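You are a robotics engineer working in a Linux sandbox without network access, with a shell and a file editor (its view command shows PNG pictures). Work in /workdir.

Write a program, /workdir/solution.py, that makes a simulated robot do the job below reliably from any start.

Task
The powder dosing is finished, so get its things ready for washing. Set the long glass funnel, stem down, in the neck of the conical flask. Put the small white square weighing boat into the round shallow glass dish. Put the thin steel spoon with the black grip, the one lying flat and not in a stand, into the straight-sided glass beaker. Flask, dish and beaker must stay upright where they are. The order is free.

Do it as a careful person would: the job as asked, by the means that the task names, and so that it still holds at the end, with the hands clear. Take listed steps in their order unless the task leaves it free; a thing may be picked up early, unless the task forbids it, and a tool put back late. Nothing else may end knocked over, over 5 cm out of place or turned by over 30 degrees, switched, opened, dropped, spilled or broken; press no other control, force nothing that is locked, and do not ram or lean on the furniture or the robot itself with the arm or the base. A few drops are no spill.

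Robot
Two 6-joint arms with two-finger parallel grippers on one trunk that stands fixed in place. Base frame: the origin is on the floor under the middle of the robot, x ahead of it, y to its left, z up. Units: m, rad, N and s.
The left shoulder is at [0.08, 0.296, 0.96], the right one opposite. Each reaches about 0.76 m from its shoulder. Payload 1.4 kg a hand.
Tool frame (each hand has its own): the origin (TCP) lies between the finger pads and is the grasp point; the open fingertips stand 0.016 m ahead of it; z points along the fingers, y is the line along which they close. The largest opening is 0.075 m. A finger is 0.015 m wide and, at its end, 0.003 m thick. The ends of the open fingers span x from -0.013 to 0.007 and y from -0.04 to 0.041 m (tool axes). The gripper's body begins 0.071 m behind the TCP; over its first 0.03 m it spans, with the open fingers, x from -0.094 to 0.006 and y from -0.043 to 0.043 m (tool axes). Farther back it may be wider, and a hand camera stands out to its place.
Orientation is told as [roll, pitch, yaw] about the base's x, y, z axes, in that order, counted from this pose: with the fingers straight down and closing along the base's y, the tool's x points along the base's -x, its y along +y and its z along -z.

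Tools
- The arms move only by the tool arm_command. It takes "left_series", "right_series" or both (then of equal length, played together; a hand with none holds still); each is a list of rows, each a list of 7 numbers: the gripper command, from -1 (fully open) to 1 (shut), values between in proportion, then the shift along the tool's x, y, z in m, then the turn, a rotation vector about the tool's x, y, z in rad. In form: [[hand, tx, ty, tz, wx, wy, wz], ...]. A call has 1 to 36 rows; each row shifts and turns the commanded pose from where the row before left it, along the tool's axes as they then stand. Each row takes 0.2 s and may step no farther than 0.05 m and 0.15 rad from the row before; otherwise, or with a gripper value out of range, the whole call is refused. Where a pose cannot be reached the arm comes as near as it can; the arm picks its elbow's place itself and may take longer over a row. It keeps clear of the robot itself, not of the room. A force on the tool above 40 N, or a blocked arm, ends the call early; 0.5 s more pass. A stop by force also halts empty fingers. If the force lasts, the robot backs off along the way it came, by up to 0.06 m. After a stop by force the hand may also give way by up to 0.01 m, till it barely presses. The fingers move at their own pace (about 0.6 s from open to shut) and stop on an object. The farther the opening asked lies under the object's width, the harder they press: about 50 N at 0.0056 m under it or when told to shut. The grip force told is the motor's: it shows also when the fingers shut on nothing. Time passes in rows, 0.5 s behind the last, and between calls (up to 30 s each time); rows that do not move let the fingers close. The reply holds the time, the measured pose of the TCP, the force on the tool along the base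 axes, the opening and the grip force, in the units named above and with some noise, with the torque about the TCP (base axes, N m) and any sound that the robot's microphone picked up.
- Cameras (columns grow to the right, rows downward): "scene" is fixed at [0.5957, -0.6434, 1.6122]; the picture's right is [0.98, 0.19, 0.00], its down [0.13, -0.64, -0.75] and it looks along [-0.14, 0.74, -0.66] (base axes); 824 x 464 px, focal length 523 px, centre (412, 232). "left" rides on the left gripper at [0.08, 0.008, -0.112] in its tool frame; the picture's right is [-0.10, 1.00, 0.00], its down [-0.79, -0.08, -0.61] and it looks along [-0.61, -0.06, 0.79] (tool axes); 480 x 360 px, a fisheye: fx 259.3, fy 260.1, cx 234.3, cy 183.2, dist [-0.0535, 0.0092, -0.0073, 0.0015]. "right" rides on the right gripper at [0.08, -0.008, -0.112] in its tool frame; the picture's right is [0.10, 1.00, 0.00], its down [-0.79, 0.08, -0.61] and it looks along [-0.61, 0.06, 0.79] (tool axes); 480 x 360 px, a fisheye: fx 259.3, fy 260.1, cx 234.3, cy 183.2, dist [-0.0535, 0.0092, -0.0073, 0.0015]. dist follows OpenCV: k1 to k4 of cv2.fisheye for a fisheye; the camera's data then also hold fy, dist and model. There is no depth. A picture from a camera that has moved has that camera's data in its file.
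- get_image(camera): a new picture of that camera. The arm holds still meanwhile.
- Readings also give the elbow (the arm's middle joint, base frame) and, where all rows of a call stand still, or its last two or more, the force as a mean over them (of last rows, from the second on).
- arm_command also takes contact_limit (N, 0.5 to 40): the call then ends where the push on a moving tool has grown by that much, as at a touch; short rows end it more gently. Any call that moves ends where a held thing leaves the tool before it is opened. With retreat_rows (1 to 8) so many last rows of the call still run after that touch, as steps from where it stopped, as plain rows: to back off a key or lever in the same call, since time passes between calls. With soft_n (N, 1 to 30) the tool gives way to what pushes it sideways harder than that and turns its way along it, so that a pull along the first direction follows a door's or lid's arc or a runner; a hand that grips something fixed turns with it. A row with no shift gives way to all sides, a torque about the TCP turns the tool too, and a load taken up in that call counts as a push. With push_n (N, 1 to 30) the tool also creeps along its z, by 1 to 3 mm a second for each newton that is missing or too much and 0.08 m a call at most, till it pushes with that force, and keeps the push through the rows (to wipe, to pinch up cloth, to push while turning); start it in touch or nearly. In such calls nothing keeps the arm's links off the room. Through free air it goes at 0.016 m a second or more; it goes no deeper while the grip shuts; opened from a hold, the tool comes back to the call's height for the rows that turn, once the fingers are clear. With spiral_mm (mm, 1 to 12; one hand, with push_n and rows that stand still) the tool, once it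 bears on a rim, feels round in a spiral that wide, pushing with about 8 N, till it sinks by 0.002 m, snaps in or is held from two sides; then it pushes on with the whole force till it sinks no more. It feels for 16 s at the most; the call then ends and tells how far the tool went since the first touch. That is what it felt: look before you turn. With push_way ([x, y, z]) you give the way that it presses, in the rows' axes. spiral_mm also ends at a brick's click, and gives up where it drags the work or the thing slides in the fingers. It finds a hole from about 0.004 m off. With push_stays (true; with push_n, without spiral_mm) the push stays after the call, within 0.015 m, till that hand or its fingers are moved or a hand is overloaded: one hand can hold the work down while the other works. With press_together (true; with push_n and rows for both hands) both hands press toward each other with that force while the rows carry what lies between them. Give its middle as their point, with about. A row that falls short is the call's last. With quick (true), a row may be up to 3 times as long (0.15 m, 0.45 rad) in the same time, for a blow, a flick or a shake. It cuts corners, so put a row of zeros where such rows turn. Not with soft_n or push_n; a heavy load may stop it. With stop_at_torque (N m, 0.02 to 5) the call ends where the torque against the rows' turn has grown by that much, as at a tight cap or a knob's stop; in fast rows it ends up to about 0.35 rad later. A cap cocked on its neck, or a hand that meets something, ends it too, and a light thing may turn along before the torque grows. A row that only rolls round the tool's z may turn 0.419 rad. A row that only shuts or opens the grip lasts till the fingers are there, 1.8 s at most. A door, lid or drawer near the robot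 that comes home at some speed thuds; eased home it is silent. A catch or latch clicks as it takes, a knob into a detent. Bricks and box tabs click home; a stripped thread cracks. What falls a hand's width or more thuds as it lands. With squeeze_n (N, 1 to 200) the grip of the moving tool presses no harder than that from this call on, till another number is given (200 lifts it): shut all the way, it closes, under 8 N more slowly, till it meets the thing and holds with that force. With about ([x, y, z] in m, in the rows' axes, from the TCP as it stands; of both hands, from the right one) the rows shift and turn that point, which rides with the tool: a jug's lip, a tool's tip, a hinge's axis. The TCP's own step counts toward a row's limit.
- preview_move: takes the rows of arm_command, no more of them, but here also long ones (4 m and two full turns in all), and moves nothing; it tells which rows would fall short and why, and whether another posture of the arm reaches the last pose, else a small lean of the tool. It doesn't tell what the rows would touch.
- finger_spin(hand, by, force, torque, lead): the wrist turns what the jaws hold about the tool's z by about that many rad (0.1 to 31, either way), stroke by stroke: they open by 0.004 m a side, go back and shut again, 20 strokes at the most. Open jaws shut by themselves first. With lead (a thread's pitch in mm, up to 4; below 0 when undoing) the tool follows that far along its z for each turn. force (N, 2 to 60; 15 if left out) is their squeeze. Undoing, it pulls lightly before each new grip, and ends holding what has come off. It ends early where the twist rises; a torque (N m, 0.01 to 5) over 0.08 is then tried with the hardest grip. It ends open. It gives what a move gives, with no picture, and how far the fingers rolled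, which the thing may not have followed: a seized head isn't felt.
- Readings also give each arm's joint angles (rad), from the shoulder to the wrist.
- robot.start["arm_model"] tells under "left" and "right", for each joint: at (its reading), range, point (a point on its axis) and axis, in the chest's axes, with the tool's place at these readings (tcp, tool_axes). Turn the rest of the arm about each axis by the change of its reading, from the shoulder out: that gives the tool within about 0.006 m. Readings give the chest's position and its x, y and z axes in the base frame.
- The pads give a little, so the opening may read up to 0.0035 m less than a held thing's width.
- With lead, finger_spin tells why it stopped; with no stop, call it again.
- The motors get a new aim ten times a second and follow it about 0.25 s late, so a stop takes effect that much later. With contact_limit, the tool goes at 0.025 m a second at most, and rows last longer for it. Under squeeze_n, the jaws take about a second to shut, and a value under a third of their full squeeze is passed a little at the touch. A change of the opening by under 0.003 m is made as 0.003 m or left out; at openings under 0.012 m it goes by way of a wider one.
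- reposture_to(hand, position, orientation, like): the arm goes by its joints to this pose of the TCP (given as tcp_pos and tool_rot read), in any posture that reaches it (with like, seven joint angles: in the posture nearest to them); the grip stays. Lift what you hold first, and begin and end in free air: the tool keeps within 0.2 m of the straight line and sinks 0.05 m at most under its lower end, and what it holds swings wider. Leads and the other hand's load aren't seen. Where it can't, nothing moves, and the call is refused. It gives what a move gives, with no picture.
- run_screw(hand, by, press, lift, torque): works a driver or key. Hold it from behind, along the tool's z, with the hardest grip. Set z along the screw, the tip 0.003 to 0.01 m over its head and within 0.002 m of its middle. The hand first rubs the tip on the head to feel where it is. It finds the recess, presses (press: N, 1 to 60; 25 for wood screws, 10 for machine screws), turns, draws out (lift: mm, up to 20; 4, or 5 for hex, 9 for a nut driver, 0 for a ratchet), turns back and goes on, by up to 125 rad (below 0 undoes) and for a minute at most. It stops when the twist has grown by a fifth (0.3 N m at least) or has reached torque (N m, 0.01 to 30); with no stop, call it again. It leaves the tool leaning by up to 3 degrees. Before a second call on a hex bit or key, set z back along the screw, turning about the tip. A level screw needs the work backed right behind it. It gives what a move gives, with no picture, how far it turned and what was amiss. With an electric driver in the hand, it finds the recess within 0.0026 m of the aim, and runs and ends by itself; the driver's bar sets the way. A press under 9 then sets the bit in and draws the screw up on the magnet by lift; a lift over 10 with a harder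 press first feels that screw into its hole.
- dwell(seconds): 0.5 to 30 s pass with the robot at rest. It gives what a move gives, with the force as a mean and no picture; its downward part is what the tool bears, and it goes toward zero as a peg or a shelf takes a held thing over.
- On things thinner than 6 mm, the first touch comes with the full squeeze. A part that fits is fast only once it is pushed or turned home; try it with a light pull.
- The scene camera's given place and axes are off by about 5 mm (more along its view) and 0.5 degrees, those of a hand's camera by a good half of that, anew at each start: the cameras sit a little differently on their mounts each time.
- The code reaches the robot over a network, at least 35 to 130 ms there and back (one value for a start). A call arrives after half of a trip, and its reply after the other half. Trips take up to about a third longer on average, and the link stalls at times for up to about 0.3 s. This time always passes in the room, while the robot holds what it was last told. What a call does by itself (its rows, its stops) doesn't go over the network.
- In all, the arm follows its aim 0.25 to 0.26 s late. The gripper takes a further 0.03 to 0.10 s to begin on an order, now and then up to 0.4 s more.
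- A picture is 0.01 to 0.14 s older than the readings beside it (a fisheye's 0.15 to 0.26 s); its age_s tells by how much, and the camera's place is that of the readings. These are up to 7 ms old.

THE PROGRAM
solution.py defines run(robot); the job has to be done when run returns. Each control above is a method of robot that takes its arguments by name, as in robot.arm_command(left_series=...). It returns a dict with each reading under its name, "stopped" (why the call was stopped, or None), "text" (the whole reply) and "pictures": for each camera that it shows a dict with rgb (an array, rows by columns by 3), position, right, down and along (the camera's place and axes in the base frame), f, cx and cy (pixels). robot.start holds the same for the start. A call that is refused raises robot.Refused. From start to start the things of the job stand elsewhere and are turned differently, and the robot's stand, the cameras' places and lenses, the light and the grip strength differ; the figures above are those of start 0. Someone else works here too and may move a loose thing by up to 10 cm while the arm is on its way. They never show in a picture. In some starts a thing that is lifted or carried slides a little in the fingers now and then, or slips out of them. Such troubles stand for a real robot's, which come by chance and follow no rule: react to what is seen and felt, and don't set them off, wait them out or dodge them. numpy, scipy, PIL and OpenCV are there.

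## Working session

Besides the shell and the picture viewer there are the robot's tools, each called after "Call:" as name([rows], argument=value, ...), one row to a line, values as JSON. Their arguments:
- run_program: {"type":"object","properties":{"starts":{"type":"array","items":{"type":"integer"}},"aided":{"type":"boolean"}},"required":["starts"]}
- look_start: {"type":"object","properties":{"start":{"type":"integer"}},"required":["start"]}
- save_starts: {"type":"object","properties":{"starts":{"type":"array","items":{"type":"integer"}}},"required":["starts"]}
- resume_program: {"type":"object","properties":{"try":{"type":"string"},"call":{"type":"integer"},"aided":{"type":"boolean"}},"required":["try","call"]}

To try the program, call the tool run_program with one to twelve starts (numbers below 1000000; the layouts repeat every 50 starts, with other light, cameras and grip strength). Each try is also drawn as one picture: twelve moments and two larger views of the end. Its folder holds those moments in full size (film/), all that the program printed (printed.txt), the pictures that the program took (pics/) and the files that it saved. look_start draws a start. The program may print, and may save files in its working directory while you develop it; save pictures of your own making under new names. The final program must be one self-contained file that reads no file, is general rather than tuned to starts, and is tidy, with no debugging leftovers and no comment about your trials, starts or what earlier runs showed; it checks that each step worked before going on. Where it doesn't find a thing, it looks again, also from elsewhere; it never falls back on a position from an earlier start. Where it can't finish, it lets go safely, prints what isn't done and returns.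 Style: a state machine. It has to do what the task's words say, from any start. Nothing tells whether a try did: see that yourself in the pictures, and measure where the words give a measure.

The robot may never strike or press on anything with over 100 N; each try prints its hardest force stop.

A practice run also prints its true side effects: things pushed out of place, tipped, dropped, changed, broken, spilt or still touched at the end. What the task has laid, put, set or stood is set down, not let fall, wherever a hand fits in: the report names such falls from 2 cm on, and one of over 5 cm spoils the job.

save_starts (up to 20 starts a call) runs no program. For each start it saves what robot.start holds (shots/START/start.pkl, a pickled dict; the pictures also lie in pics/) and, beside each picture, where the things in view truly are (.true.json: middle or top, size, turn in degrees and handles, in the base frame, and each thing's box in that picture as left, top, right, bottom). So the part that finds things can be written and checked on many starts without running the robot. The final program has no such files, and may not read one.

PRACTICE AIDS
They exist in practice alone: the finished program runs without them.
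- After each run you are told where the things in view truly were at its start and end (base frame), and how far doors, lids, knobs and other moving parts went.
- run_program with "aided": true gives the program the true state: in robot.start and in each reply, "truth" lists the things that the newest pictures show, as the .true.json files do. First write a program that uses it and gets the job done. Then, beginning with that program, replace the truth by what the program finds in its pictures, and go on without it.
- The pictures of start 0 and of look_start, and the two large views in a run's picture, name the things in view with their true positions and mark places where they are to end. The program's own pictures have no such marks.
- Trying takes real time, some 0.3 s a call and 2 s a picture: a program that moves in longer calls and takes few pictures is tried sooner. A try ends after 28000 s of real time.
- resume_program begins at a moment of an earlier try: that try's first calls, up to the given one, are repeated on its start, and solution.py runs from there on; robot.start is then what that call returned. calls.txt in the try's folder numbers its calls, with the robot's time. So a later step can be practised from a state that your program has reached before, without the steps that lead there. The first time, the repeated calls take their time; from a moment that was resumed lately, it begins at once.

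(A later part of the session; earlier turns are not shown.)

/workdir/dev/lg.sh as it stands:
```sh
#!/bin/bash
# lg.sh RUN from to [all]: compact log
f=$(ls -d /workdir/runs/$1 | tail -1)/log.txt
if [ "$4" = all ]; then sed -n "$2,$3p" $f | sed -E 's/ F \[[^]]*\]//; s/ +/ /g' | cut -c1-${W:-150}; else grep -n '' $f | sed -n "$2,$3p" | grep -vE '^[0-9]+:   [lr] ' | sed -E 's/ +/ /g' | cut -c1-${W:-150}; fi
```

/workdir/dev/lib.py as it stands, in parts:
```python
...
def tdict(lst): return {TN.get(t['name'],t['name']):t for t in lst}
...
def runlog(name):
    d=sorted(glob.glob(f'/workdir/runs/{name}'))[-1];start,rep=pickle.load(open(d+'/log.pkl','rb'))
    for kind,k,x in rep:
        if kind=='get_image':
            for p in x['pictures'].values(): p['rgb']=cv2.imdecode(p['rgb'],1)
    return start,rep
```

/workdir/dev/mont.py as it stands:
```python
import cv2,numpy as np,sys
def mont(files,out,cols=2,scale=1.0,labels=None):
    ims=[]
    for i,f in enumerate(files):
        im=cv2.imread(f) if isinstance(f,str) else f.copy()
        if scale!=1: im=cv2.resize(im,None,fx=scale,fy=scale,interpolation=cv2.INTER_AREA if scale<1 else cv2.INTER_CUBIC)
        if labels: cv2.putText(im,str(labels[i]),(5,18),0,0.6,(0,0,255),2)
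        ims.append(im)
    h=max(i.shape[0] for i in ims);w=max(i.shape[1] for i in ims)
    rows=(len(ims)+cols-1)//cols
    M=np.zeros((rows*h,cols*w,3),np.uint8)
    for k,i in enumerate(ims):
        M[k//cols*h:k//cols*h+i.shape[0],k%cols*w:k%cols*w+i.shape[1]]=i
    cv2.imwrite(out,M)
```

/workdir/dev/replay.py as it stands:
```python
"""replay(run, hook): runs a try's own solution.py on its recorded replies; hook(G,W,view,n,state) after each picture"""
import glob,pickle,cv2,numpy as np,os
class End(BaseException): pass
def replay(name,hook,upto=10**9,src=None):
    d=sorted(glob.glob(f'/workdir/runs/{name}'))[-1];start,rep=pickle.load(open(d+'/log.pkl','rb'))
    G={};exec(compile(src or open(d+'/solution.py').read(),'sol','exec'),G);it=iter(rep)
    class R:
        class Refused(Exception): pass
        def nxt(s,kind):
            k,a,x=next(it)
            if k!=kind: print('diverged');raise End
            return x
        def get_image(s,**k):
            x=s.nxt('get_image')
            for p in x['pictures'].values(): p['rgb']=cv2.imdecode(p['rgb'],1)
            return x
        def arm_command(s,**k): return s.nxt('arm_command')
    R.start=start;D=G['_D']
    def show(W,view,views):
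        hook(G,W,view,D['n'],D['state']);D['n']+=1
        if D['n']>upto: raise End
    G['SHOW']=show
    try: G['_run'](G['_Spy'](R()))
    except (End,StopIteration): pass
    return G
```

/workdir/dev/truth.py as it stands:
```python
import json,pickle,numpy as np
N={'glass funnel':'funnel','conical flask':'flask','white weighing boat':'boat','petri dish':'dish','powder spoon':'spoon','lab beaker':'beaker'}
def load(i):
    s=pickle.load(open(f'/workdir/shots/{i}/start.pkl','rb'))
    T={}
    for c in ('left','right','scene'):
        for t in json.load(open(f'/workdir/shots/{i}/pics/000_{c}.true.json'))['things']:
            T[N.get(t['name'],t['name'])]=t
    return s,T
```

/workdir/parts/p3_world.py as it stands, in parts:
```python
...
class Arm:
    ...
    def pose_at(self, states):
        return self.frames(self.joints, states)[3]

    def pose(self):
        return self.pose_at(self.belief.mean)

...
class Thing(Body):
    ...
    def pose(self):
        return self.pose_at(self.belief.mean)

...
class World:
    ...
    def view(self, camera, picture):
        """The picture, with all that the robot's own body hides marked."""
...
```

Call:
run_program(starts=[18,19,14,39,21,31,23,9], aided=true)

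```text
start 18: the program ran to its end; ended at 393 s after 192 calls; force stops 0; side effects: none; picture: runs/010_start18/film.png
truly, at the start (base frame, m): glass funnel middle [0.495, 0.1, 0.934], turned 180.0 degrees; conical flask middle [0.669, -0.007, 0.982], turned 96.0 degrees; white weighing boat middle [0.393, 0.255, 0.915], turned -12.0 degrees; petri dish middle [0.529, 0.351, 0.917], turned 100.0 degrees; powder spoon middle [0.46, -0.1, 0.924], turned -179.0 degrees; lab beaker middle [0.639, -0.213, 0.957], turned 163.0 degrees; balance power key middle [0.677, 0.345, 0.959], slid to -0.0 (shut 0.0, open 0.002); balance front door middle [0.642, 0.52, 1.099], slid to 0.0 (shut 0.0, open 0.16); balance tare key middle [0.717, 0.345, 0.959], slid to -0.0 (shut 0.0, open 0.002)
truly, at the end (base frame, m): glass funnel middle [0.667, -0.008, 1.029], turned 108.0 degrees; conical flask middle [0.669, -0.007, 0.982], turned 95.0 degrees; white weighing boat middle [0.531, 0.351, 0.919], turned 7.0 degrees; petri dish middle [0.529, 0.351, 0.917], turned 99.0 degrees; powder spoon middle [0.636, -0.214, 0.971], turned -163.0 degrees; lab beaker middle [0.639, -0.213, 0.957], turned 163.0 degrees; balance front door middle [0.642, 0.52, 1.099], slid to 0.0 (shut 0.0, open 0.16); acrylic cabinet door middle [0.708, -0.282, 1.163], turned to 0.0 degrees (shut 0.0, open 100.0)
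truly, parts that move: balance power key slides from 0 (shut) to 2 (open) mm: -0 at the start, -0 to -0 on the way, -0 at the end; balance front door slides from 0 (shut) to 160 (open) mm: 0 at the start, 0 to 0 on the way, 0 at the end; balance tare key slides from 0 (shut) to 2 (open) mm: -0 at the start, -0 to -0 on the way, -0 at the end; acrylic cabinet door turns from 0 (shut) to 100 (open) degrees: 0 at the start, 0 to 0 on the way, 0 at the end; weighing pan slides from 0 (shut) to 3 (open) mm: 0 at the start, 0 to 0 on the way, 0 at the end; balance far door slides from 0 (shut) to 160 (open) mm: 0 at the start, 0 to 0 on the way, 0 at the end; lower acrylic tray slides from 0 (shut) to 170 (open) mm: 0 at the start, 0 to 0 on the way, 0 at the end; balance calibrate key slides from 0 (shut) to 2 (open) mm: -0 at the start, -0 to -0 on the way, -0 at the end
Could not bring the thing over its vessel: the right arm stopped: dropped on purpose
Could not take hold of the thing: the spoon is not between the fingers
Could not bring the thing over its vessel: the left arm stopped: dropped on purpose
The boat is in the dish.
The spoon is in the beaker.
The funnel is in the flask.

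start 19: the program ran to its end; ended at 457 s after 174 calls; force stops 0; side effects: none; picture: runs/010_start19/film.png
truly, at the start (base frame, m): glass funnel middle [0.495, -0.05, 0.934], turned 180.0 degrees; conical flask middle [0.685, -0.089, 0.982], turned 178.0 degrees; white weighing boat middle [0.583, 0.292, 0.915], turned -168.0 degrees; petri dish middle [0.445, 0.137, 0.917], turned 102.0 degrees; powder spoon middle [0.46, -0.25, 0.924], turned -179.0 degrees; lab beaker middle [0.61, -0.398, 0.957], turned -161.0 degrees; balance front door middle [0.642, 0.37, 1.099], slid to 0.0 (shut 0.0, open 0.16); balance power key middle [0.677, 0.195, 0.959], slid to -0.0 (shut 0.0, open 0.002); analytical balance cord middle [0.578, 0.602, 0.919]; analytical balance middle [0.737, 0.342, 1.072], turned -90.0 degrees; glass vial middle [0.737, 0.378, 1.034], turned -90.0 degrees; weighing pan middle [0.737, 0.379, 0.998], slid to 0.0 (shut 0.0, open 0.003)
truly, at the end (base frame, m): glass funnel middle [0.495, -0.044, 0.934], turned 124.0 degrees; conical flask middle [0.685, -0.089, 0.982], turned 178.0 degrees; white weighing boat middle [0.442, 0.137, 0.919], turned 162.0 degrees; petri dish middle [0.445, 0.137, 0.917], turned 102.0 degrees; powder spoon middle [0.69, -0.209, 0.924], turned 164.0 degrees; lab beaker middle [0.61, -0.398, 0.957], turned -161.0 degrees; acrylic cabinet door middle [0.708, -0.432, 1.163], turned to 0.0 degrees (shut 0.0, open 100.0); lower acrylic tray middle [0.884, -0.446, 1.039], slid to 0.0 (shut 0.0, open 0.17); glass vial middle [0.909, 0.016, 0.942], turned -16.0 degrees; glass vial middle [0.91, 0.044, 0.942], turned -53.0 degrees; balance front door middle [0.642, 0.37, 1.099], slid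 to 0.0 (shut 0.0, open 0.16); glass vial middle [0.942, 0.015, 0.942], turned 95.0 degrees; middle acrylic tray middle [0.884, -0.446, 1.161], slid to 0.0 (shut 0.0, open 0.17); glass vial middle [0.91, 0.073, 0.942], turned -90.0 degrees; glass vial middle [0.942, 0.044, 0.942], turned 58.0 degrees; glass vial middle [0.974, 0.015, 0.942], turned -154.0 degrees
truly, parts that move: balance front door slides from 0 (shut) to 160 (open) mm: 0 at the start, 0 to 0 on the way, 0 at the end; balance power key slides from 0 (shut) to 2 (open) mm: -0 at the start, -0 to -0 on the way, -0 at the end; weighing pan slides from 0 (shut) to 3 (open) mm: 0 at the start, 0 to 0 on the way, 0 at the end; acrylic cabinet door turns from 0 (shut) to 100 (open) degrees: 0 at the start, 0 to 0 on the way, 0 at the end; balance far door slides from 0 (shut) to 160 (open) mm: 0 at the start, 0 to 0 on the way, 0 at the end; balance tare key slides from 0 (shut) to 2 (open) mm: -0 at the start, -0 to -0 on the way, -0 at the end; balance calibrate key slides from 0 (shut) to 2 (open) mm: -0 at the start, -0 to -0 on the way, -0 at the end; balance print key slides from 0 (shut) to 2 (open) mm: -0 at the start, -0 to -0 on the way, -0 at the end
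Could not bring the thing over its vessel: the right arm stopped: dropped on purpose
Could not take hold of the thing: the spoon is not between the fingers
Could not take hold of the thing: the spoon is not between the fingers
Could not take hold of the thing: the spoon is not between the fingers
Could not take hold of the thing: the spoon is not between the fingers
Could not take hold of the thing: the spoon is not between the fingers
Could not get clear after a step that failed: no free path for the right arm
Could not get clear after a step that failed: no free path for the right arm
Could not get clear after a step that failed: no free path for the right arm
Could not get clear after a step that failed: no free path for the right arm
Could not get clear after a step that failed: no free path for the right arm
Could not get clear after a step that failed: no free path for the right arm
Could not get clear after a step that failed: no free path for the right arm
Could not get clear after a step that failed: no free path for the right arm
Could not get clear after a step that failed: no free path for the right arm
Could not get clear after a step that failed: no free path for the right arm
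Could not get clear after a step that failed: no free path for the right arm
Could not get clear after a step that failed: no free path for the right arm
Could not get clear after a step that failed: no free path for the right arm
Could not get clear after a step that failed: no free path for the right arm
Could not get clear after a step that failed: no free path for the right arm
Could not get clear after a step that failed: no free path for the right arm
Could not get clear after a step that failed: no free path for the right arm
Could not get clear after a step that failed: no free path for the right arm
Could not get clear after a step that failed: no free path for the right arm
Could not get clear after a step that failed: no free path for the right arm
Could not get clear after a step that failed: no free path for the right arm
Could not get clear after a step that failed: no free path for the right arm
Could not get clear after a step that failed: no free path for the right arm
Could not get clear after a step that failed: no free path for the right arm
The boat is in the dish.
NOT DONE: the spoon has not been seen in the beaker.
NOT DONE: the funnel has not been seen in the flask.

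start 14: the program ran to its end; ended at 781 s after 265 calls; force stops 0; side effects: none; picture: runs/010_start14/film.png
truly, at the start (base frame, m): glass funnel middle [0.495, 0.1, 0.934], turned 180.0 degrees; conical flask middle [0.711, -0.023, 0.982], turned -151.0 degrees; white weighing boat middle [0.399, 0.257, 0.915], turned 3.0 degrees; petri dish middle [0.549, 0.299, 0.917], turned -13.0 degrees; powder spoon middle [0.46, -0.1, 0.924], turned -179.0 degrees; lab beaker middle [0.589, -0.252, 0.957], turned 156.0 degrees; balance power key middle [0.677, 0.345, 0.959], slid to -0.0 (shut 0.0, open 0.002); balance front door middle [0.642, 0.52, 1.099], slid to 0.0 (shut 0.0, open 0.16); balance tare key middle [0.717, 0.345, 0.959], slid to -0.0 (shut 0.0, open 0.002)
truly, at the end (base frame, m): glass funnel middle [0.718, -0.027, 1.032], turned -57.0 degrees; conical flask middle [0.711, -0.023, 0.982], turned -151.0 degrees; white weighing boat middle [0.55, 0.299, 0.919], turned 0.0 degrees; petri dish middle [0.549, 0.299, 0.917], turned -13.0 degrees; powder spoon middle [0.454, -0.087, 0.956], turned -22.0 degrees; lab beaker middle [0.589, -0.252, 0.957], turned 156.0 degrees; balance front door middle [0.642, 0.52, 1.099], slid to 0.0 (shut 0.0, open 0.16); acrylic cabinet door middle [0.708, -0.282, 1.163], turned to 0.0 degrees (shut 0.0, open 100.0)
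truly, parts that move: balance power key slides from 0 (shut) to 2 (open) mm: -0 at the start, -0 to -0 on the way, -0 at the end; balance front door slides from 0 (shut) to 160 (open) mm: 0 at the start, 0 to 0 on the way, 0 at the end; balance tare key slides from 0 (shut) to 2 (open) mm: -0 at the start, -0 to -0 on the way, -0 at the end; acrylic cabinet door turns from 0 (shut) to 100 (open) degrees: 0 at the start, 0 to 0 on the way, 0 at the end; weighing pan slides from 0 (shut) to 3 (open) mm: 0 at the start, 0 to 0 on the way, 0 at the end; balance far door slides from 0 (shut) to 160 (open) mm: 0 at the start, 0 to 0 on the way, 0 at the end; balance calibrate key slides from 0 (shut) to 2 (open) mm: -0 at the start, -0 to -0 on the way, -0 at the end; lower acrylic tray slides from 0 (shut) to 170 (open) mm: 0 at the start, 0 to 0 on the way, 0 at the end
Could not bring the thing over its vessel: the right arm stopped: dropped on purpose
Could not take hold of the thing: the spoon is not between the fingers
Could not bring the hand over the thing: the right arm does not reach
Could not bring the hand over the thing: the right arm does not reach
Could not bring the hand over the thing: the right arm does not reach
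Could not bring the hand over the thing: the right arm does not reach
Could not bring the hand over the thing: the right arm does not reach
Could not bring the hand over the thing: the right arm does not reach
Could not bring the hand over the thing: the right arm does not reach
Could not bring the thing over its vessel: the left arm stopped: dropped on purpose
The boat is in the dish.
NOT DONE: the spoon has not been seen in the beaker.
The funnel is in the flask.

start 39: the program ran to its end; ended at 368 s after 204 calls; force stops 0; side effects: none; picture: runs/010_start39/film.png
truly, at the start (base frame, m): glass funnel middle [0.495, 0.05, 0.934], turned 180.0 degrees; conical flask middle [0.691, 0.018, 0.982], turned -101.0 degrees; white weighing boat middle [0.441, 0.402, 0.915], turned -172.0 degrees; petri dish middle [0.561, 0.214, 0.917], turned 13.0 degrees; powder spoon middle [0.46, -0.15, 0.924], turned -179.0 degrees; lab beaker middle [0.639, -0.257, 0.957], turned 4.0 degrees; balance power key middle [0.677, 0.295, 0.959], slid to -0.0 (shut 0.0, open 0.002); balance front door middle [0.642, 0.47, 1.099], slid to 0.0 (shut 0.0, open 0.16); balance tare key middle [0.717, 0.295, 0.959], slid to -0.0 (shut 0.0, open 0.002)
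truly, at the end (base frame, m): glass funnel middle [0.683, 0.019, 1.032], turned 58.0 degrees; conical flask middle [0.691, 0.018, 0.982], turned -102.0 degrees; white weighing boat middle [0.562, 0.214, 0.919], turned 170.0 degrees; petri dish middle [0.561, 0.214, 0.917], turned 13.0 degrees; powder spoon middle [0.639, -0.256, 0.972], turned -176.0 degrees; lab beaker middle [0.639, -0.257, 0.957], turned 4.0 degrees; balance front door middle [0.642, 0.47, 1.099], slid to 0.0 (shut 0.0, open 0.16); balance power key middle [0.677, 0.295, 0.959], slid to -0.0 (shut 0.0, open 0.002); acrylic cabinet door middle [0.708, -0.332, 1.163], turned to 0.0 degrees (shut 0.0, open 100.0); balance tare key middle [0.717, 0.295, 0.959], slid to -0.0 (shut 0.0, open 0.002)
truly, parts that move: balance power key slides from 0 (shut) to 2 (open) mm: -0 at the start, -0 to -0 on the way, -0 at the end; balance front door slides from 0 (shut) to 160 (open) mm: 0 at the start, 0 to 0 on the way, 0 at the end; balance tare key slides from 0 (shut) to 2 (open) mm: -0 at the start, -0 to -0 on the way, -0 at the end; acrylic cabinet door turns from 0 (shut) to 100 (open) degrees: 0 at the start, 0 to 0 on the way, 0 at the end; weighing pan slides from 0 (shut) to 3 (open) mm: 0 at the start, 0 to 0 on the way, 0 at the end; balance far door slides from 0 (shut) to 160 (open) mm: 0 at the start, 0 to 0 on the way, 0 at the end; balance calibrate key slides from 0 (shut) to 2 (open) mm: -0 at the start, -0 to -0 on the way, -0 at the end; lower acrylic tray slides from 0 (shut) to 170 (open) mm: 0 at the start, 0 to 0 on the way, 0 at the end
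Could not take hold of the thing: the boat is not between the fingers
Could not bring the thing over its vessel: the right arm stopped: dropped on purpose
Could not bring the thing over its vessel: the left arm stopped: dropped on purpose
The boat is in the dish.
The spoon is in the beaker.
The funnel is in the flask.

start 21: the program ran to its end; ended at 364 s after 191 calls; force stops 0; side effects: none; picture: runs/010_start21/film.png
truly, at the start (base frame, m): glass funnel middle [0.545, 0.0, 0.934], turned 180.0 degrees; conical flask middle [0.646, -0.113, 0.982], turned -15.0 degrees; white weighing boat middle [0.498, 0.102, 0.915], turned -134.0 degrees; petri dish middle [0.552, 0.262, 0.917], turned 115.0 degrees; powder spoon middle [0.51, -0.2, 0.924], turned -179.0 degrees; lab beaker middle [0.678, -0.284, 0.957], turned -155.0 degrees; balance power key middle [0.727, 0.245, 0.959], slid to -0.0 (shut 0.0, open 0.002)
truly, at the end (base frame, m): glass funnel middle [0.641, -0.11, 1.032], turned 147.0 degrees; conical flask middle [0.646, -0.113, 0.982], turned -15.0 degrees; white weighing boat middle [0.552, 0.263, 0.919], turned -94.0 degrees; petri dish middle [0.552, 0.262, 0.917], turned 115.0 degrees; powder spoon middle [0.676, -0.29, 0.971], turned 171.0 degrees; lab beaker middle [0.678, -0.284, 0.957], turned -155.0 degrees; balance front door middle [0.692, 0.42, 1.099], slid to 0.0 (shut 0.0, open 0.16)
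truly, parts that move: balance power key slides from 0 (shut) to 2 (open) mm: -0 at the start, -0 to -0 on the way, -0 at the end; balance front door slides from 0 (shut) to 160 (open) mm: 0 at the start, 0 to 0 on the way, 0 at the end; balance tare key slides from 0 (shut) to 2 (open) mm: -0 at the start, -0 to -0 on the way, -0 at the end; balance calibrate key slides from 0 (shut) to 2 (open) mm: -0 at the start, -0 to -0 on the way, -0 at the end; balance print key slides from 0 (shut) to 2 (open) mm: -0 at the start, -0 to -0 on the way, -0 at the end; weighing pan slides from 0 (shut) to 3 (open) mm: 0 at the start, 0 to 0 on the way, 0 at the end; balance far door slides from 0 (shut) to 160 (open) mm: 0 at the start, 0 to 0 on the way, 0 at the end; acrylic cabinet door turns from 0 (shut) to 100 (open) degrees: 0 at the start, 0 to 0 on the way, 0 at the end
Could not bring the thing over its vessel: the right arm stopped: dropped on purpose
Could not bring the thing over its vessel: the left arm stopped: dropped on purpose
The boat is in the dish.
The spoon is in the beaker.
The funnel is in the flask.

start 31: the program ran to its end; ended at 375 s after 168 calls; force stops 0; side effects: none; picture: runs/010_start31/film.png
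truly, at the start (base frame, m): glass funnel middle [0.545, 0.1, 0.934], turned 180.0 degrees; conical flask middle [0.57, -0.015, 0.982], turned -71.0 degrees; white weighing boat middle [0.429, 0.395, 0.915], turned 61.0 degrees; petri dish middle [0.584, 0.225, 0.917], turned 109.0 degrees; powder spoon middle [0.51, -0.1, 0.924], turned -179.0 degrees; lab beaker middle [0.682, -0.136, 0.957], turned 127.0 degrees; balance power key middle [0.727, 0.345, 0.959], slid to -0.0 (shut 0.0, open 0.002)
truly, at the end (base frame, m): glass funnel middle [0.57, -0.014, 1.029], turned 131.0 degrees; conical flask middle [0.57, -0.015, 0.982], turned -71.0 degrees; white weighing boat middle [0.585, 0.226, 0.919], turned 79.0 degrees; petri dish middle [0.584, 0.226, 0.917], turned 109.0 degrees; powder spoon middle [0.603, -0.072, 0.972], turned 142.0 degrees; lab beaker middle [0.682, -0.136, 0.957], turned 127.0 degrees; balance front door middle [0.692, 0.52, 1.099], slid to 0.0 (shut 0.0, open 0.16); balance power key middle [0.727, 0.345, 0.959], slid to -0.0 (shut 0.0, open 0.002); acrylic cabinet door middle [0.758, -0.282, 1.163], turned to 0.0 degrees (shut 0.0, open 100.0)
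truly, parts that move: balance power key slides from 0 (shut) to 2 (open) mm: -0 at the start, -0 to -0 on the way, -0 at the end; balance front door slides from 0 (shut) to 160 (open) mm: 0 at the start, 0 to 0 on the way, 0 at the end; balance tare key slides from 0 (shut) to 2 (open) mm: -0 at the start, -0 to -0 on the way, -0 at the end; balance calibrate key slides from 0 (shut) to 2 (open) mm: -0 at the start, -0 to -0 on the way, -0 at the end; acrylic cabinet door turns from 0 (shut) to 100 (open) degrees: 0 at the start, 0 to 0 on the way, 0 at the end; balance print key slides from 0 (shut) to 2 (open) mm: -0 at the start, -0 to -0 on the way, -0 at the end; weighing pan slides from 0 (shut) to 3 (open) mm: 0 at the start, 0 to 0 on the way, 0 at the end; lower acrylic tray slides from 0 (shut) to 170 (open) mm: 0 at the start, 0 to 0 on the way, 0 at the end
Could not bring the thing over its vessel: the right arm stopped: dropped on purpose
Could not bring the thing over its vessel: the left arm stopped: dropped on purpose
The boat is in the dish.
NOT DONE: the spoon has not been seen in the beaker.
The funnel is in the flask.

start 23: the program ran to its end; ended at 485 s after 217 calls; force stops 0; side effects: none; picture: runs/010_start23/film.png
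truly, at the start (base frame, m): glass funnel middle [0.495, 0.05, 0.934], turned 180.0 degrees; conical flask middle [0.618, -0.128, 0.982], turned -81.0 degrees; white weighing boat middle [0.519, 0.332, 0.915], turned -67.0 degrees; petri dish middle [0.497, 0.183, 0.917], turned -111.0 degrees; powder spoon middle [0.46, -0.15, 0.924], turned -179.0 degrees; lab beaker middle [0.625, -0.264, 0.957], turned 174.0 degrees; balance power key middle [0.677, 0.295, 0.959], slid to -0.0 (shut 0.0, open 0.002); balance front door middle [0.642, 0.47, 1.099], slid to 0.0 (shut 0.0, open 0.16); balance tare key middle [0.717, 0.295, 0.959], slid to -0.0 (shut 0.0, open 0.002)
truly, at the end (base frame, m): glass funnel middle [0.619, -0.127, 1.029], turned 34.0 degrees; conical flask middle [0.618, -0.128, 0.982], turned -81.0 degrees; white weighing boat middle [0.498, 0.185, 0.919], turned -105.0 degrees; petri dish middle [0.497, 0.183, 0.917], turned -111.0 degrees; powder spoon middle [0.621, -0.263, 0.972], turned 12.0 degrees; lab beaker middle [0.625, -0.264, 0.957], turned 174.0 degrees; balance front door middle [0.642, 0.47, 1.099], slid to 0.0 (shut 0.0, open 0.16); acrylic cabinet door middle [0.708, -0.332, 1.163], turned to 0.0 degrees (shut 0.0, open 100.0); balance tare key middle [0.717, 0.295, 0.959], slid to -0.0 (shut 0.0, open 0.002)
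truly, parts that move: balance power key slides from 0 (shut) to 2 (open) mm: -0 at the start, -0 to -0 on the way, -0 at the end; balance front door slides from 0 (shut) to 160 (open) mm: 0 at the start, 0 to 0 on the way, 0 at the end; balance tare key slides from 0 (shut) to 2 (open) mm: -0 at the start, -0 to -0 on the way, -0 at the end; acrylic cabinet door turns from 0 (shut) to 100 (open) degrees: 0 at the start, 0 to 0 on the way, 0 at the end; balance calibrate key slides from 0 (shut) to 2 (open) mm: -0 at the start, -0 to -0 on the way, -0 at the end; weighing pan slides from 0 (shut) to 3 (open) mm: 0 at the start, 0 to 0 on the way, 0 at the end; balance print key slides from 0 (shut) to 2 (open) mm: -0 at the start, -0 to -0 on the way, -0 at the end; balance far door slides from 0 (shut) to 160 (open) mm: 0 at the start, 0 to 0 on the way, 0 at the end
Could not bring the thing over its vessel: the right arm stopped: dropped on purpose
Could not bring the thing over its vessel: the left arm stopped: dropped on purpose
Could not lift the thing: the left arm stopped: stopped in row 9 (left hand): the held thing left the tool; the commanded pose is now the measured one
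The boat is in the dish.
The spoon is in the beaker.
The funnel is in the flask.

start 9: the program ran to its end; ended at 393 s after 174 calls; force stops 0; side effects: none; picture: runs/010_start9/film.png
truly, at the start (base frame, m): glass funnel middle [0.495, -0.05, 0.934], turned 180.0 degrees; conical flask middle [0.519, -0.162, 0.982], turned -112.0 degrees; white weighing boat middle [0.531, 0.244, 0.915], turned 82.0 degrees; petri dish middle [0.456, 0.059, 0.917], turned -176.0 degrees; powder spoon middle [0.46, -0.25, 0.924], turned -179.0 degrees; lab beaker middle [0.497, -0.342, 0.957], turned 35.0 degrees; balance front door middle [0.642, 0.37, 1.099], slid to 0.0 (shut 0.0, open 0.16); balance power key middle [0.677, 0.195, 0.959], slid to -0.0 (shut 0.0, open 0.002); analytical balance cord middle [0.578, 0.602, 0.919]; balance tare key middle [0.717, 0.195, 0.959], slid to -0.0 (shut 0.0, open 0.002); analytical balance middle [0.737, 0.342, 1.072], turned -90.0 degrees; glass vial middle [0.737, 0.378, 1.034], turned -90.0 degrees; weighing pan middle [0.737, 0.379, 0.998], slid to 0.0 (shut 0.0, open 0.003)
truly, at the end (base frame, m): glass funnel middle [0.519, -0.163, 1.029], turned 173.0 degrees; conical flask middle [0.519, -0.162, 0.982], turned -113.0 degrees; white weighing boat middle [0.455, 0.059, 0.919], turned 61.0 degrees; petri dish middle [0.456, 0.059, 0.917], turned -176.0 degrees; powder spoon middle [0.495, -0.342, 0.972], turned 173.0 degrees; lab beaker middle [0.497, -0.342, 0.957], turned 35.0 degrees; balance front door middle [0.642, 0.37, 1.099], slid to 0.0 (shut 0.0, open 0.16); balance power key middle [0.677, 0.195, 0.959], slid to -0.0 (shut 0.0, open 0.002); acrylic cabinet door middle [0.708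, -0.432, 1.163], turned to 0.0 degrees (shut 0.0, open 100.0)
truly, parts that move: balance front door slides from 0 (shut) to 160 (open) mm: 0 at the start, 0 to 0 on the way, 0 at the end; balance power key slides from 0 (shut) to 2 (open) mm: -0 at the start, -0 to -0 on the way, -0 at the end; balance tare key slides from 0 (shut) to 2 (open) mm: -0 at the start, -0 to -0 on the way, -0 at the end; weighing pan slides from 0 (shut) to 3 (open) mm: 0 at the start, 0 to 0 on the way, 0 at the end; acrylic cabinet door turns from 0 (shut) to 100 (open) degrees: 0 at the start, 0 to 0 on the way, 0 at the end; balance calibrate key slides from 0 (shut) to 2 (open) mm: -0 at the start, -0 to -0 on the way, -0 at the end; balance print key slides from 0 (shut) to 2 (open) mm: -0 at the start, -0 to -0 on the way, -0 at the end; balance far door slides from 0 (shut) to 160 (open) mm: 0 at the start, 0 to 0 on the way, 0 at the end
Could not bring the thing over its vessel: the right arm stopped: dropped on purpose
Could not bring the thing over its vessel: the right arm stopped: dropped on purpose
The boat is in the dish.
The spoon is in the beaker.
The funnel is in the flask.
```

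```bash
cd /workdir/dev; for s in 19 14 31; do echo "#### $s"; n=$(grep -n DROP ../runs/010_start$s/log.txt | head -1 | cut -d: -f1); W=140 ./lg.sh 010_start$s $n $((n+ (s==31?35:75) )); done
```

```text
#### 19
128:DROP spoon 6
130:TROUBLE the right arm stopped: dropped on purpose
131:== RECOVER call 96
136:== SURVEY call 100
137:v49 scene bea 0.56 fun 0.22 fla 0.54 dis 0.59 boa 0.54 spo 0.61 FOUND spo 0.61 |
138:v50 left bea 0.02(0.5) fun 0.00(0.0) fla 0.08 dis 0.17 spo -0.11 boa 0.21 fun 0.00(0.0) fla 0.08 dis 0.17 spo -0.11 boa 0.21 fun 0.48 FO
139:v51 right bea 0.39(0.7) fun 0.00(0.0) fla 0.45(0.4) dis 0.47 spo 0.54 boa 0.34 fun 0.38 |
140:== CHOOSE call 103
141:spoon -inf None
142:relay (np.float64(0.01753732565335574), <<run_path>.Arm object at 0x7ffbd57d8cd0>, 'rod', (array([-0.0055, 0.0015, -0.0315]), array([[ 0
143:== APPROACH call 103
146:v52 scene bea 0.54 fun 0.18 fla 0.52(0.5) dis 0.57 boa 0.54 fun 0.14(0.9) fun 0.49 FOUND fun 0.49 |
147:v53 right bea 0.39(0.5) fla 0.39 spo 0.55 |
148:== GRASP call 107
150:v54 right bea 0.34(0.5) fla 0.37 spo 0.46 |
152:v55 right bea 0.28(0.5) fla 0.40 spo 0.30(0.9) spo 0.27(0.9) spo 0.43 NOTFOUND |
153:v56 right bea 0.27(0.5) fla 0.39 spo 0.23(0.9) spo 0.24(0.9) spo 0.42 NOTFOUND |
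154:v57 scene bea 0.55 fun 0.51 fla 0.54(0.8) dis 0.59 boa 0.54 |
155:TROUBLE the spoon is not between the fingers
156:== RECOVER call 113
161:== SURVEY call 117
162:v58 scene bea 0.56 fun 0.50 fla 0.55 dis 0.59 spo 0.62 boa 0.53 |
163:v59 left bea 0.03(0.5) fun 0.26 fla 0.04 dis 0.49 spo -0.15 boa 0.36 fla 0.04 spo -0.15 fla 0.35 FOUND fla 0.35 spo 0.48 FOUND spo 0.48 
164:v60 right bea 0.41(0.7) fun 0.53 fla 0.18(0.4) dis 0.48 spo 0.29 boa 0.37 spo 0.29 spo 0.56 FOUND spo 0.56 |
165:== CHOOSE call 120
166:spoon -inf None
167:relay (np.float64(0.017537427454767374), <<run_path>.Arm object at 0x7ffbd57d8cd0>, 'rod', (array([-0.0055, 0.0015, -0.0315]), array([[ 
168:== APPROACH call 120
171:v61 scene bea 0.55 fun 0.51 fla 0.17(0.5) dis 0.59 boa 0.53 |
172:v62 right bea 0.36(0.5) fla 0.23 spo 0.51 |
173:== GRASP call 124
175:v63 right bea 0.34(0.5) fla 0.22 spo 0.30 spo 0.33 spo 0.42 NOTFOUND |
176:v64 right bea 0.33(0.5) fla 0.22 spo 0.33 spo 0.33 spo 0.45 NOTFOUND |
177:v65 scene bea 0.55 fun 0.51 fla 0.17(0.6) dis 0.59 boa 0.54 fla 0.17(0.6) fla 0.49 FOUND fla 0.54(0.7) |
178:TROUBLE the spoon is not between the fingers
179:== RECOVER call 128
184:== SURVEY call 132
185:v66 scene bea 0.56 fun 0.51 fla 0.55 dis 0.59 spo 0.62 boa 0.53 |
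186:v67 left bea 0.03(0.4) fun 0.29 fla 0.06 dis 0.49 spo -0.17 boa 0.36 fla 0.05 spo -0.17 fla 0.34 FOUND fla 0.35 spo 0.48 FOUND spo 0.48 
187:v68 right bea 0.41(0.7) fun 0.53 fla 0.15(0.4) dis 0.48 spo 0.28 boa 0.32 spo 0.29 spo 0.53 FOUND spo 0.53 |
188:== CHOOSE call 135
189:spoon -inf None
190:relay (np.float64(0.017537526678102034), <<run_path>.Arm object at 0x7ffbd57d8cd0>, 'rod', (array([-0.0055, 0.0015, -0.0315]), array([[ 
191:== APPROACH call 135
194:v69 scene bea 0.55 fun 0.50 fla 0.13(0.5) dis 0.59 boa 0.53 |
195:v70 right bea 0.40(0.5) fla 0.24 spo 0.43 |
196:== GRASP call 139
198:v71 right bea 0.33(0.5) fla 0.23 spo 0.34 spo 0.34 spo 0.45 NOTFOUND |
199:v72 right bea 0.33(0.5) fla 0.23 spo 0.33 spo 0.33 spo 0.46 FOUND spo 0.45(0.8) |
200:v73 right bea 0.35(0.5) fla 0.23 spo 0.43(0.8) |
201:TROUBLE the spoon is not between the fingers
202:== RECOVER call 143
#### 14
79:DROP spoon 1
81:TROUBLE the right arm stopped: dropped on purpose
82:== RECOVER call 51
89:== SURVEY call 57
90:v25 scene bea 0.50 fun 0.54 fla 0.51 dis 0.60 boa 0.63 spo 0.57 FOUND spo 0.57 |
91:v26 left bea 0.29 fun 0.41 fla 0.36(0.8) dis 0.42 spo 0.36 boa 0.44 spo 0.36 spo 0.51 FOUND spo 0.51 |
92:v27 right bea 0.40 fun 0.44 fla 0.51(0.5) dis 0.27 spo 0.38 boa 0.31 spo 0.38 spo 0.57 FOUND spo 0.57 |
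94:v28 left bea 0.41(0.3) fun 0.47 fla 0.31 dis 0.52 spo 0.29(0.8) boa 0.51 spo 0.29(0.8) spo 0.38 NOTFOUND |
95:v29 scene bea 0.50 fun 0.54 fla 0.52 dis 0.60 spo 0.35 boa 0.62 spo 0.35 spo 0.58 FOUND spo 0.58 |
98:v30 right bea 0.43 fun 0.48 fla 0.56(0.4) dis 0.20(0.5) spo 0.35 boa 0.35(0.4) spo 0.35 spo 0.57 FOUND spo 0.57 |
99:v31 scene bea 0.50 fun 0.54 fla 0.51 dis 0.60 spo 0.36 boa 0.63 spo 0.36 spo 0.58 FOUND spo 0.58 |
102:v32 left bea 0.41 fun 0.43(0.9) fla 0.47 dis 0.60 spo 0.35 boa 0.61 spo 0.35 spo 0.51 FOUND spo 0.51 |
103:v33 scene bea 0.50 fun 0.52(0.9) fla 0.52 dis 0.61 spo 0.36 boa 0.63 spo 0.35 spo 0.58 FOUND spo 0.58 |
106:v34 right bea 0.48 fun 0.46 fla 0.44 dis 0.37 spo 0.45(0.8) boa 0.27 |
107:v35 scene bea 0.51 fun 0.54 fla 0.51 dis 0.61 spo 0.57 boa 0.63 |
108:== CHOOSE call 75
110:spoon 0.0183 right
111:== PREPARE call 76
112:v36 scene bea 0.50 fun 0.54 fla 0.51 dis 0.60 spo 0.57 boa 0.63 |
114:v37 left bea 0.41 fla 0.38(0.8) spo 0.23(0.8) spo 0.23(0.8) spo 0.60 FOUND spo 0.56(0.8) |
115:== APPROACH call 79
118:v38 scene bea 0.50 fun 0.53(0.9) fla 0.53 dis 0.63 spo 0.25(0.4) boa 0.63 |
119:v39 right fun 0.35(0.4) fla 0.34(0.5) spo 0.35(0.9) spo 0.35(0.9) spo 0.54 FOUND spo 0.55 |
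120:v40 scene bea 0.50 fun 0.53(0.9) fla 0.53 dis 0.63 spo 0.49(0.3) boa 0.63 |
121:v41 right bea 0.48(0.3) fun 0.40(0.4) fla 0.34(0.5) spo 0.50 |
122:== CHOOSE call 85
126:spoon 0.0199 right
127:== PREPARE call 88
128:v42 scene bea 0.50 fun 0.54 fla 0.51 dis 0.60 spo 0.34 boa 0.62 spo 0.34 spo 0.57 FOUND spo 0.57 |
130:v43 left bea 0.34 fla 0.50 spo 0.60(0.3) |
131:== APPROACH call 91
134:v44 scene bea 0.46 fun 0.54 fla 0.52 dis 0.62 spo 0.53(0.8) boa 0.62 |
135:v45 right bea 0.39 fun 0.43(0.9) fla 0.58(0.4) dis 0.34 spo 0.32(0.9) boa 0.34 spo 0.32(0.9) spo 0.40 NOTFOUND |
136:== GRASP call 95
138:v46 right bea 0.38(0.8) fun 0.48(0.8) dis 0.29 spo 0.33(0.9) boa 0.27 spo 0.33(0.9) spo 0.46 FOUND spo 0.47 |
139:v47 right bea 0.37(0.8) fun 0.38(0.7) dis 0.23 spo 0.45 boa 0.26 dis 0.23 dis 0.05 NOTFOUND |
140:TROUBLE the spoon is not between the fingers
141:== RECOVER call 98
147:== SURVEY call 103
148:v48 scene bea 0.50 fun 0.54 fla 0.51 dis 0.60 spo 0.34 boa 0.63 spo 0.34 spo 0.57 FOUND spo 0.57 |
149:v49 left bea 0.27 fun 0.42 fla 0.32 dis 0.42 spo 0.35 boa 0.48 spo 0.35 spo 0.50 FOUND spo 0.50 |
150:v50 right bea 0.41 fun 0.45 fla 0.52(0.5) dis 0.27 spo 0.33 boa 0.35 spo 0.33 spo 0.57 FOUND spo 0.57 |
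151:== CHOOSE call 106
152:spoon 0.0047 right
153:== PREPARE call 106
154:v51 scene bea 0.49 fun 0.53 fla 0.51 dis 0.60 spo 0.34 boa 0.63 spo 0.34 spo 0.57 FOUND spo 0.57 |
#### 31
110:DROP spoon 11
112:TROUBLE the right arm stopped: dropped on purpose
113:== RECOVER call 82
119:== SURVEY call 87
120:v39 scene bea 0.53 fun 0.13(0.8) fla 0.39 dis 0.62 boa 0.52 fun 0.13(0.8) fun 0.45 FOUND fun 0.45(0.8) spo 0.48 FOUND spo 0.50 |
121:v40 left bea 0.11 fun 0.29(0.9) fla 0.23 dis 0.40 boa 0.25 bea 0.10 bea 0.22 NOTFOUND spo 0.47 NOTFOUND |
122:v41 right bea 0.40(0.6) fun 0.45 fla 0.41 dis 0.30 spo 0.17 boa 0.23 spo 0.17 spo 0.57 FOUND spo 0.57 |
124:v42 left bea 0.21 fun 0.48(0.9) fla 0.25 dis 0.48 spo 0.49 boa 0.35 bea 0.10 bea 0.20 NOTFOUND |
125:v43 scene bea 0.53 fla 0.37(0.5) spo 0.53(0.7) |
126:== CHOOSE call 93
128:spoon -inf None
129:relay (-inf, None, None, None, None)
130:funnel 0.0141 left
131:== PREPARE call 94
132:v44 scene bea 0.52 fun 0.45(0.8) fla 0.40 dis 0.62 spo 0.54 boa 0.50 |
134:v45 right bea 0.47(0.7) fun 0.42 fla 0.29(0.6) dis 0.39 spo 0.54(0.3) boa 0.27 |
135:== APPROACH call 97
138:v46 scene bea 0.60(0.6) fun 0.31(0.6) dis 0.63 boa 0.55 |
139:v47 left bea 0.13 fun 0.39(0.6) fla 0.33 dis 0.52 spo 0.43 boa 0.56 bea 0.11 bea 0.16 NOTFOUND |
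140:== GRASP call 101
142:v48 left bea 0.12 fun 0.37(0.5) fla 0.25 dis 0.56 spo 0.48 boa 0.50 bea 0.07 bea 0.17 NOTFOUND |
144:v49 left bea 0.13 fun 0.38(0.5) fla 0.28 dis 0.55 spo 0.47 boa 0.50 bea 0.10 bea 0.19 NOTFOUND |
```

```bash
cd /workdir/dev; python - <<'EOF'
import cv2,glob,numpy as np
from mont import mont
def g(s,k): 
    i=cv2.imread(f'/workdir/runs/010_start{s}/v{k:03d}.jpg');return cv2.resize(i,(500,int(i.shape[0]*500/i.shape[1])),interpolation=cv2.INTER_AREA)
mont([g(19,53),g(19,54),g(19,55),g(14,27),g(14,41),g(14,47),g(31,41),g(31,42),g(31,49)],'z.png',cols=3)
from lib import *
for s in (19,14,31):
    st,rep=runlog(f'010_start{s}')
    last=None
    for i,(k,a,x) in enumerate(rep):
        T=tdict(x.get('truth',[]))
        if 'spoon' in T:
            t=T['spoon'];c=(tuple(t['centre']),t['yaw'],t['tilt'],tuple(t['size']))
            if c!=last: print(s,i,c)
            last=c
EOF
```

```text
19 0 ((0.46, -0.25, 0.924), -179.0, 90, (0.028, 0.032, 0.124))
19 93 ((0.459, -0.243, 0.924), 24.0, 90, (0.028, 0.032, 0.124))
19 94 ((0.452, -0.244, 0.965), 8.0, 91, (0.028, 0.032, 0.124))
19 95 ((0.69, -0.209, 0.924), 164.0, 90, (0.028, 0.032, 0.124))
14 0 ((0.46, -0.1, 0.924), -179.0, 90, (0.028, 0.032, 0.124))
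14 48 ((0.458, -0.105, 0.928), -88.0, 90, (0.028, 0.032, 0.124))
14 49 ((0.449, -0.109, 0.971), -87.0, 90, (0.028, 0.032, 0.124))
14 50 ((0.454, -0.087, 0.956), -22.0, 130, (0.028, 0.032, 0.124))
31 0 ((0.51, -0.1, 0.924), -179.0, 90, (0.028, 0.032, 0.124))
31 79 ((0.51, -0.102, 0.928), -89.0, 91, (0.028, 0.032, 0.124))
31 80 ((0.497, -0.106, 0.969), -86.0, 91, (0.028, 0.032, 0.124))
31 81 ((0.603, -0.072, 0.972), 142.0, 180, (0.028, 0.032, 0.124))
```

View /workdir/dev/z.png

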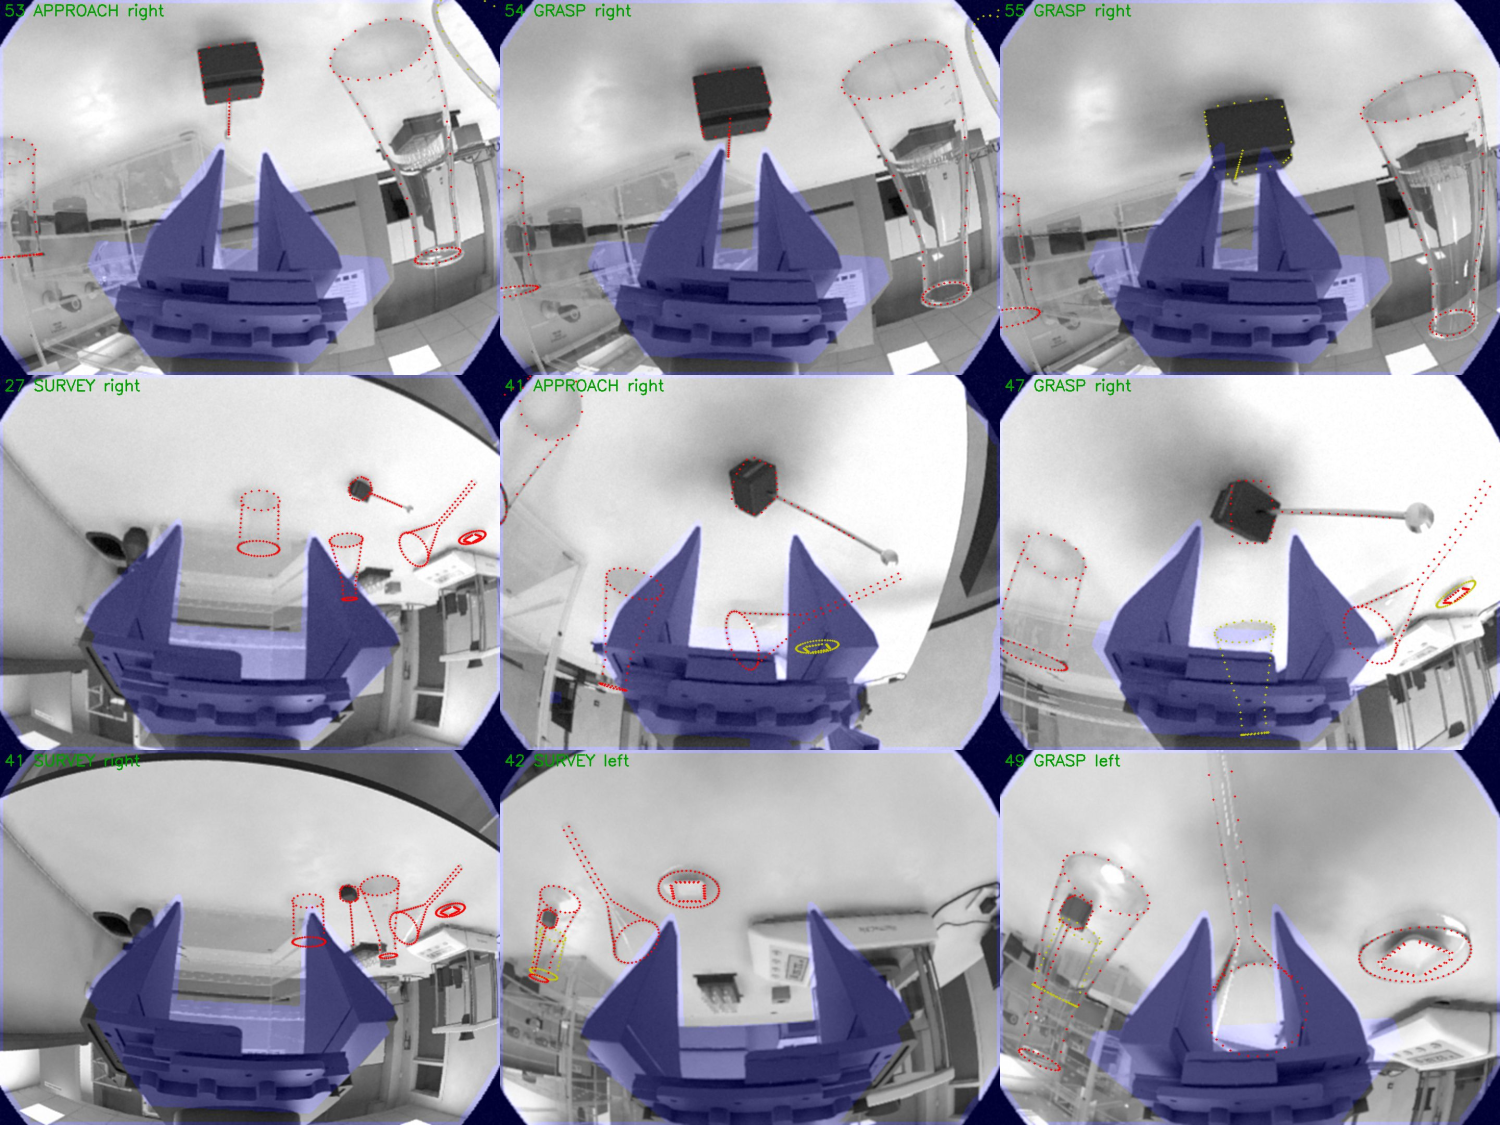

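```bash
cd /workdir/dev; python - <<'EOF'
from lib import *
def pics(s):
    st,rep=runlog(f'010_start{s}');return [st['pictures']['scene']]+[list(x['pictures'].values())[0] for k,a,x in rep if k=='get_image']
def crop(p,cx,cy,r):
    im=np.array(p['rgb'])[max(0,cy-r):cy+r,max(0,cx-r):cx+r,::-1];im=(255*(im/255)**.45).astype('u1');return cv2.resize(im,(480,480),interpolation=cv2.INTER_CUBIC)
A=pics(19);B=pics(14)
C=pics(18)
mont([crop(A[55],238,130,60),crop(A[53],222,70,50),crop(B[47],240,130,50),crop(B[41],243,108,40),crop(B[46],240,110,50),crop(B[45],240,90,50)],'z.png',cols=3)
EOF
```

```text
(no output)
```

View /workdir/dev/z.png

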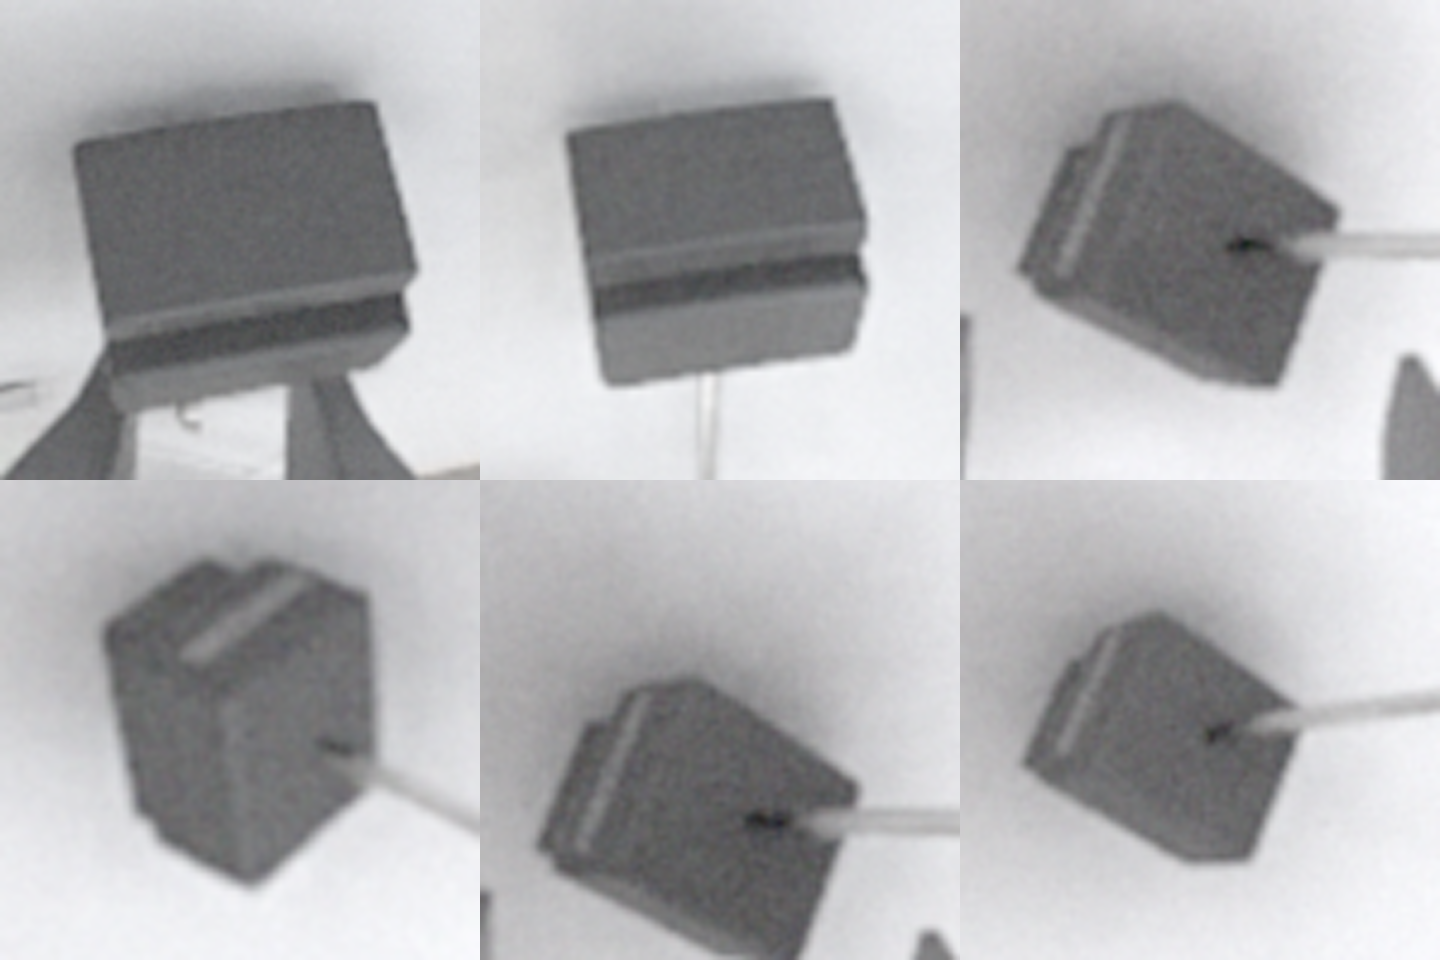

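```bash
cd /workdir/dev; cat > t33.py <<'EOF'
# cache views (picture, camera pose, usable) of fallen spoons
from replay import replay
import pickle,numpy as np
out={}
for run,rng in (('010_start14',range(25,62)),('010_start19',range(49,74)),('010_start31',range(39,50)),('009_start9',range(28,60))):
    L=[]
    def hook(G,W,view,n,state):
        t=W.things['spoon']
        if n in rng and t.known and t.holder is None and t.fallen:
            L.append(dict(n=n,name=view.name,gray=view.gray.astype('f2'),usable=view.usable,focal=view.focal,centre=view.centre,fisheye=view.fisheye,cam=view.pose_at(W.belief.mean),pose=t.pose(),shape=t.shape))
    replay(run,hook,max(rng));out[run]=L;print(run,len(L),flush=True)
pickle.dump(out,open('fallen.pkl','wb'))
EOF
time python t33.py
```

```text
Could not bring the thing over its vessel: the right arm stopped: dropped on purpose
Could not take hold of the thing: the spoon is not between the fingers
Could not bring the hand over the thing: the right arm does not reach
Could not bring the hand over the thing: the right arm does not reach
010_start14 37
Could not bring the thing over its vessel: the right arm stopped: dropped on purpose
Could not take hold of the thing: the spoon is not between the fingers
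Could not take hold of the thing: the spoon is not between the fingers
Could not take hold of the thing: the spoon is not between the fingers
diverged
010_start19 24
Could not bring the thing over its vessel: the right arm stopped: dropped on purpose
010_start31 11
Could not bring the thing over its vessel: the right arm stopped: stopped in row 7 (right hand): the held thing left the tool; the commanded pose is now the measured one
Could not take hold of the thing: the spoon is not between the fingers
Could not take hold of the thing: the fingers did not close on the spoon as planned
009_start9 32
real	8m41.476s
user	9m17.180s
sys	0m6.312s
```

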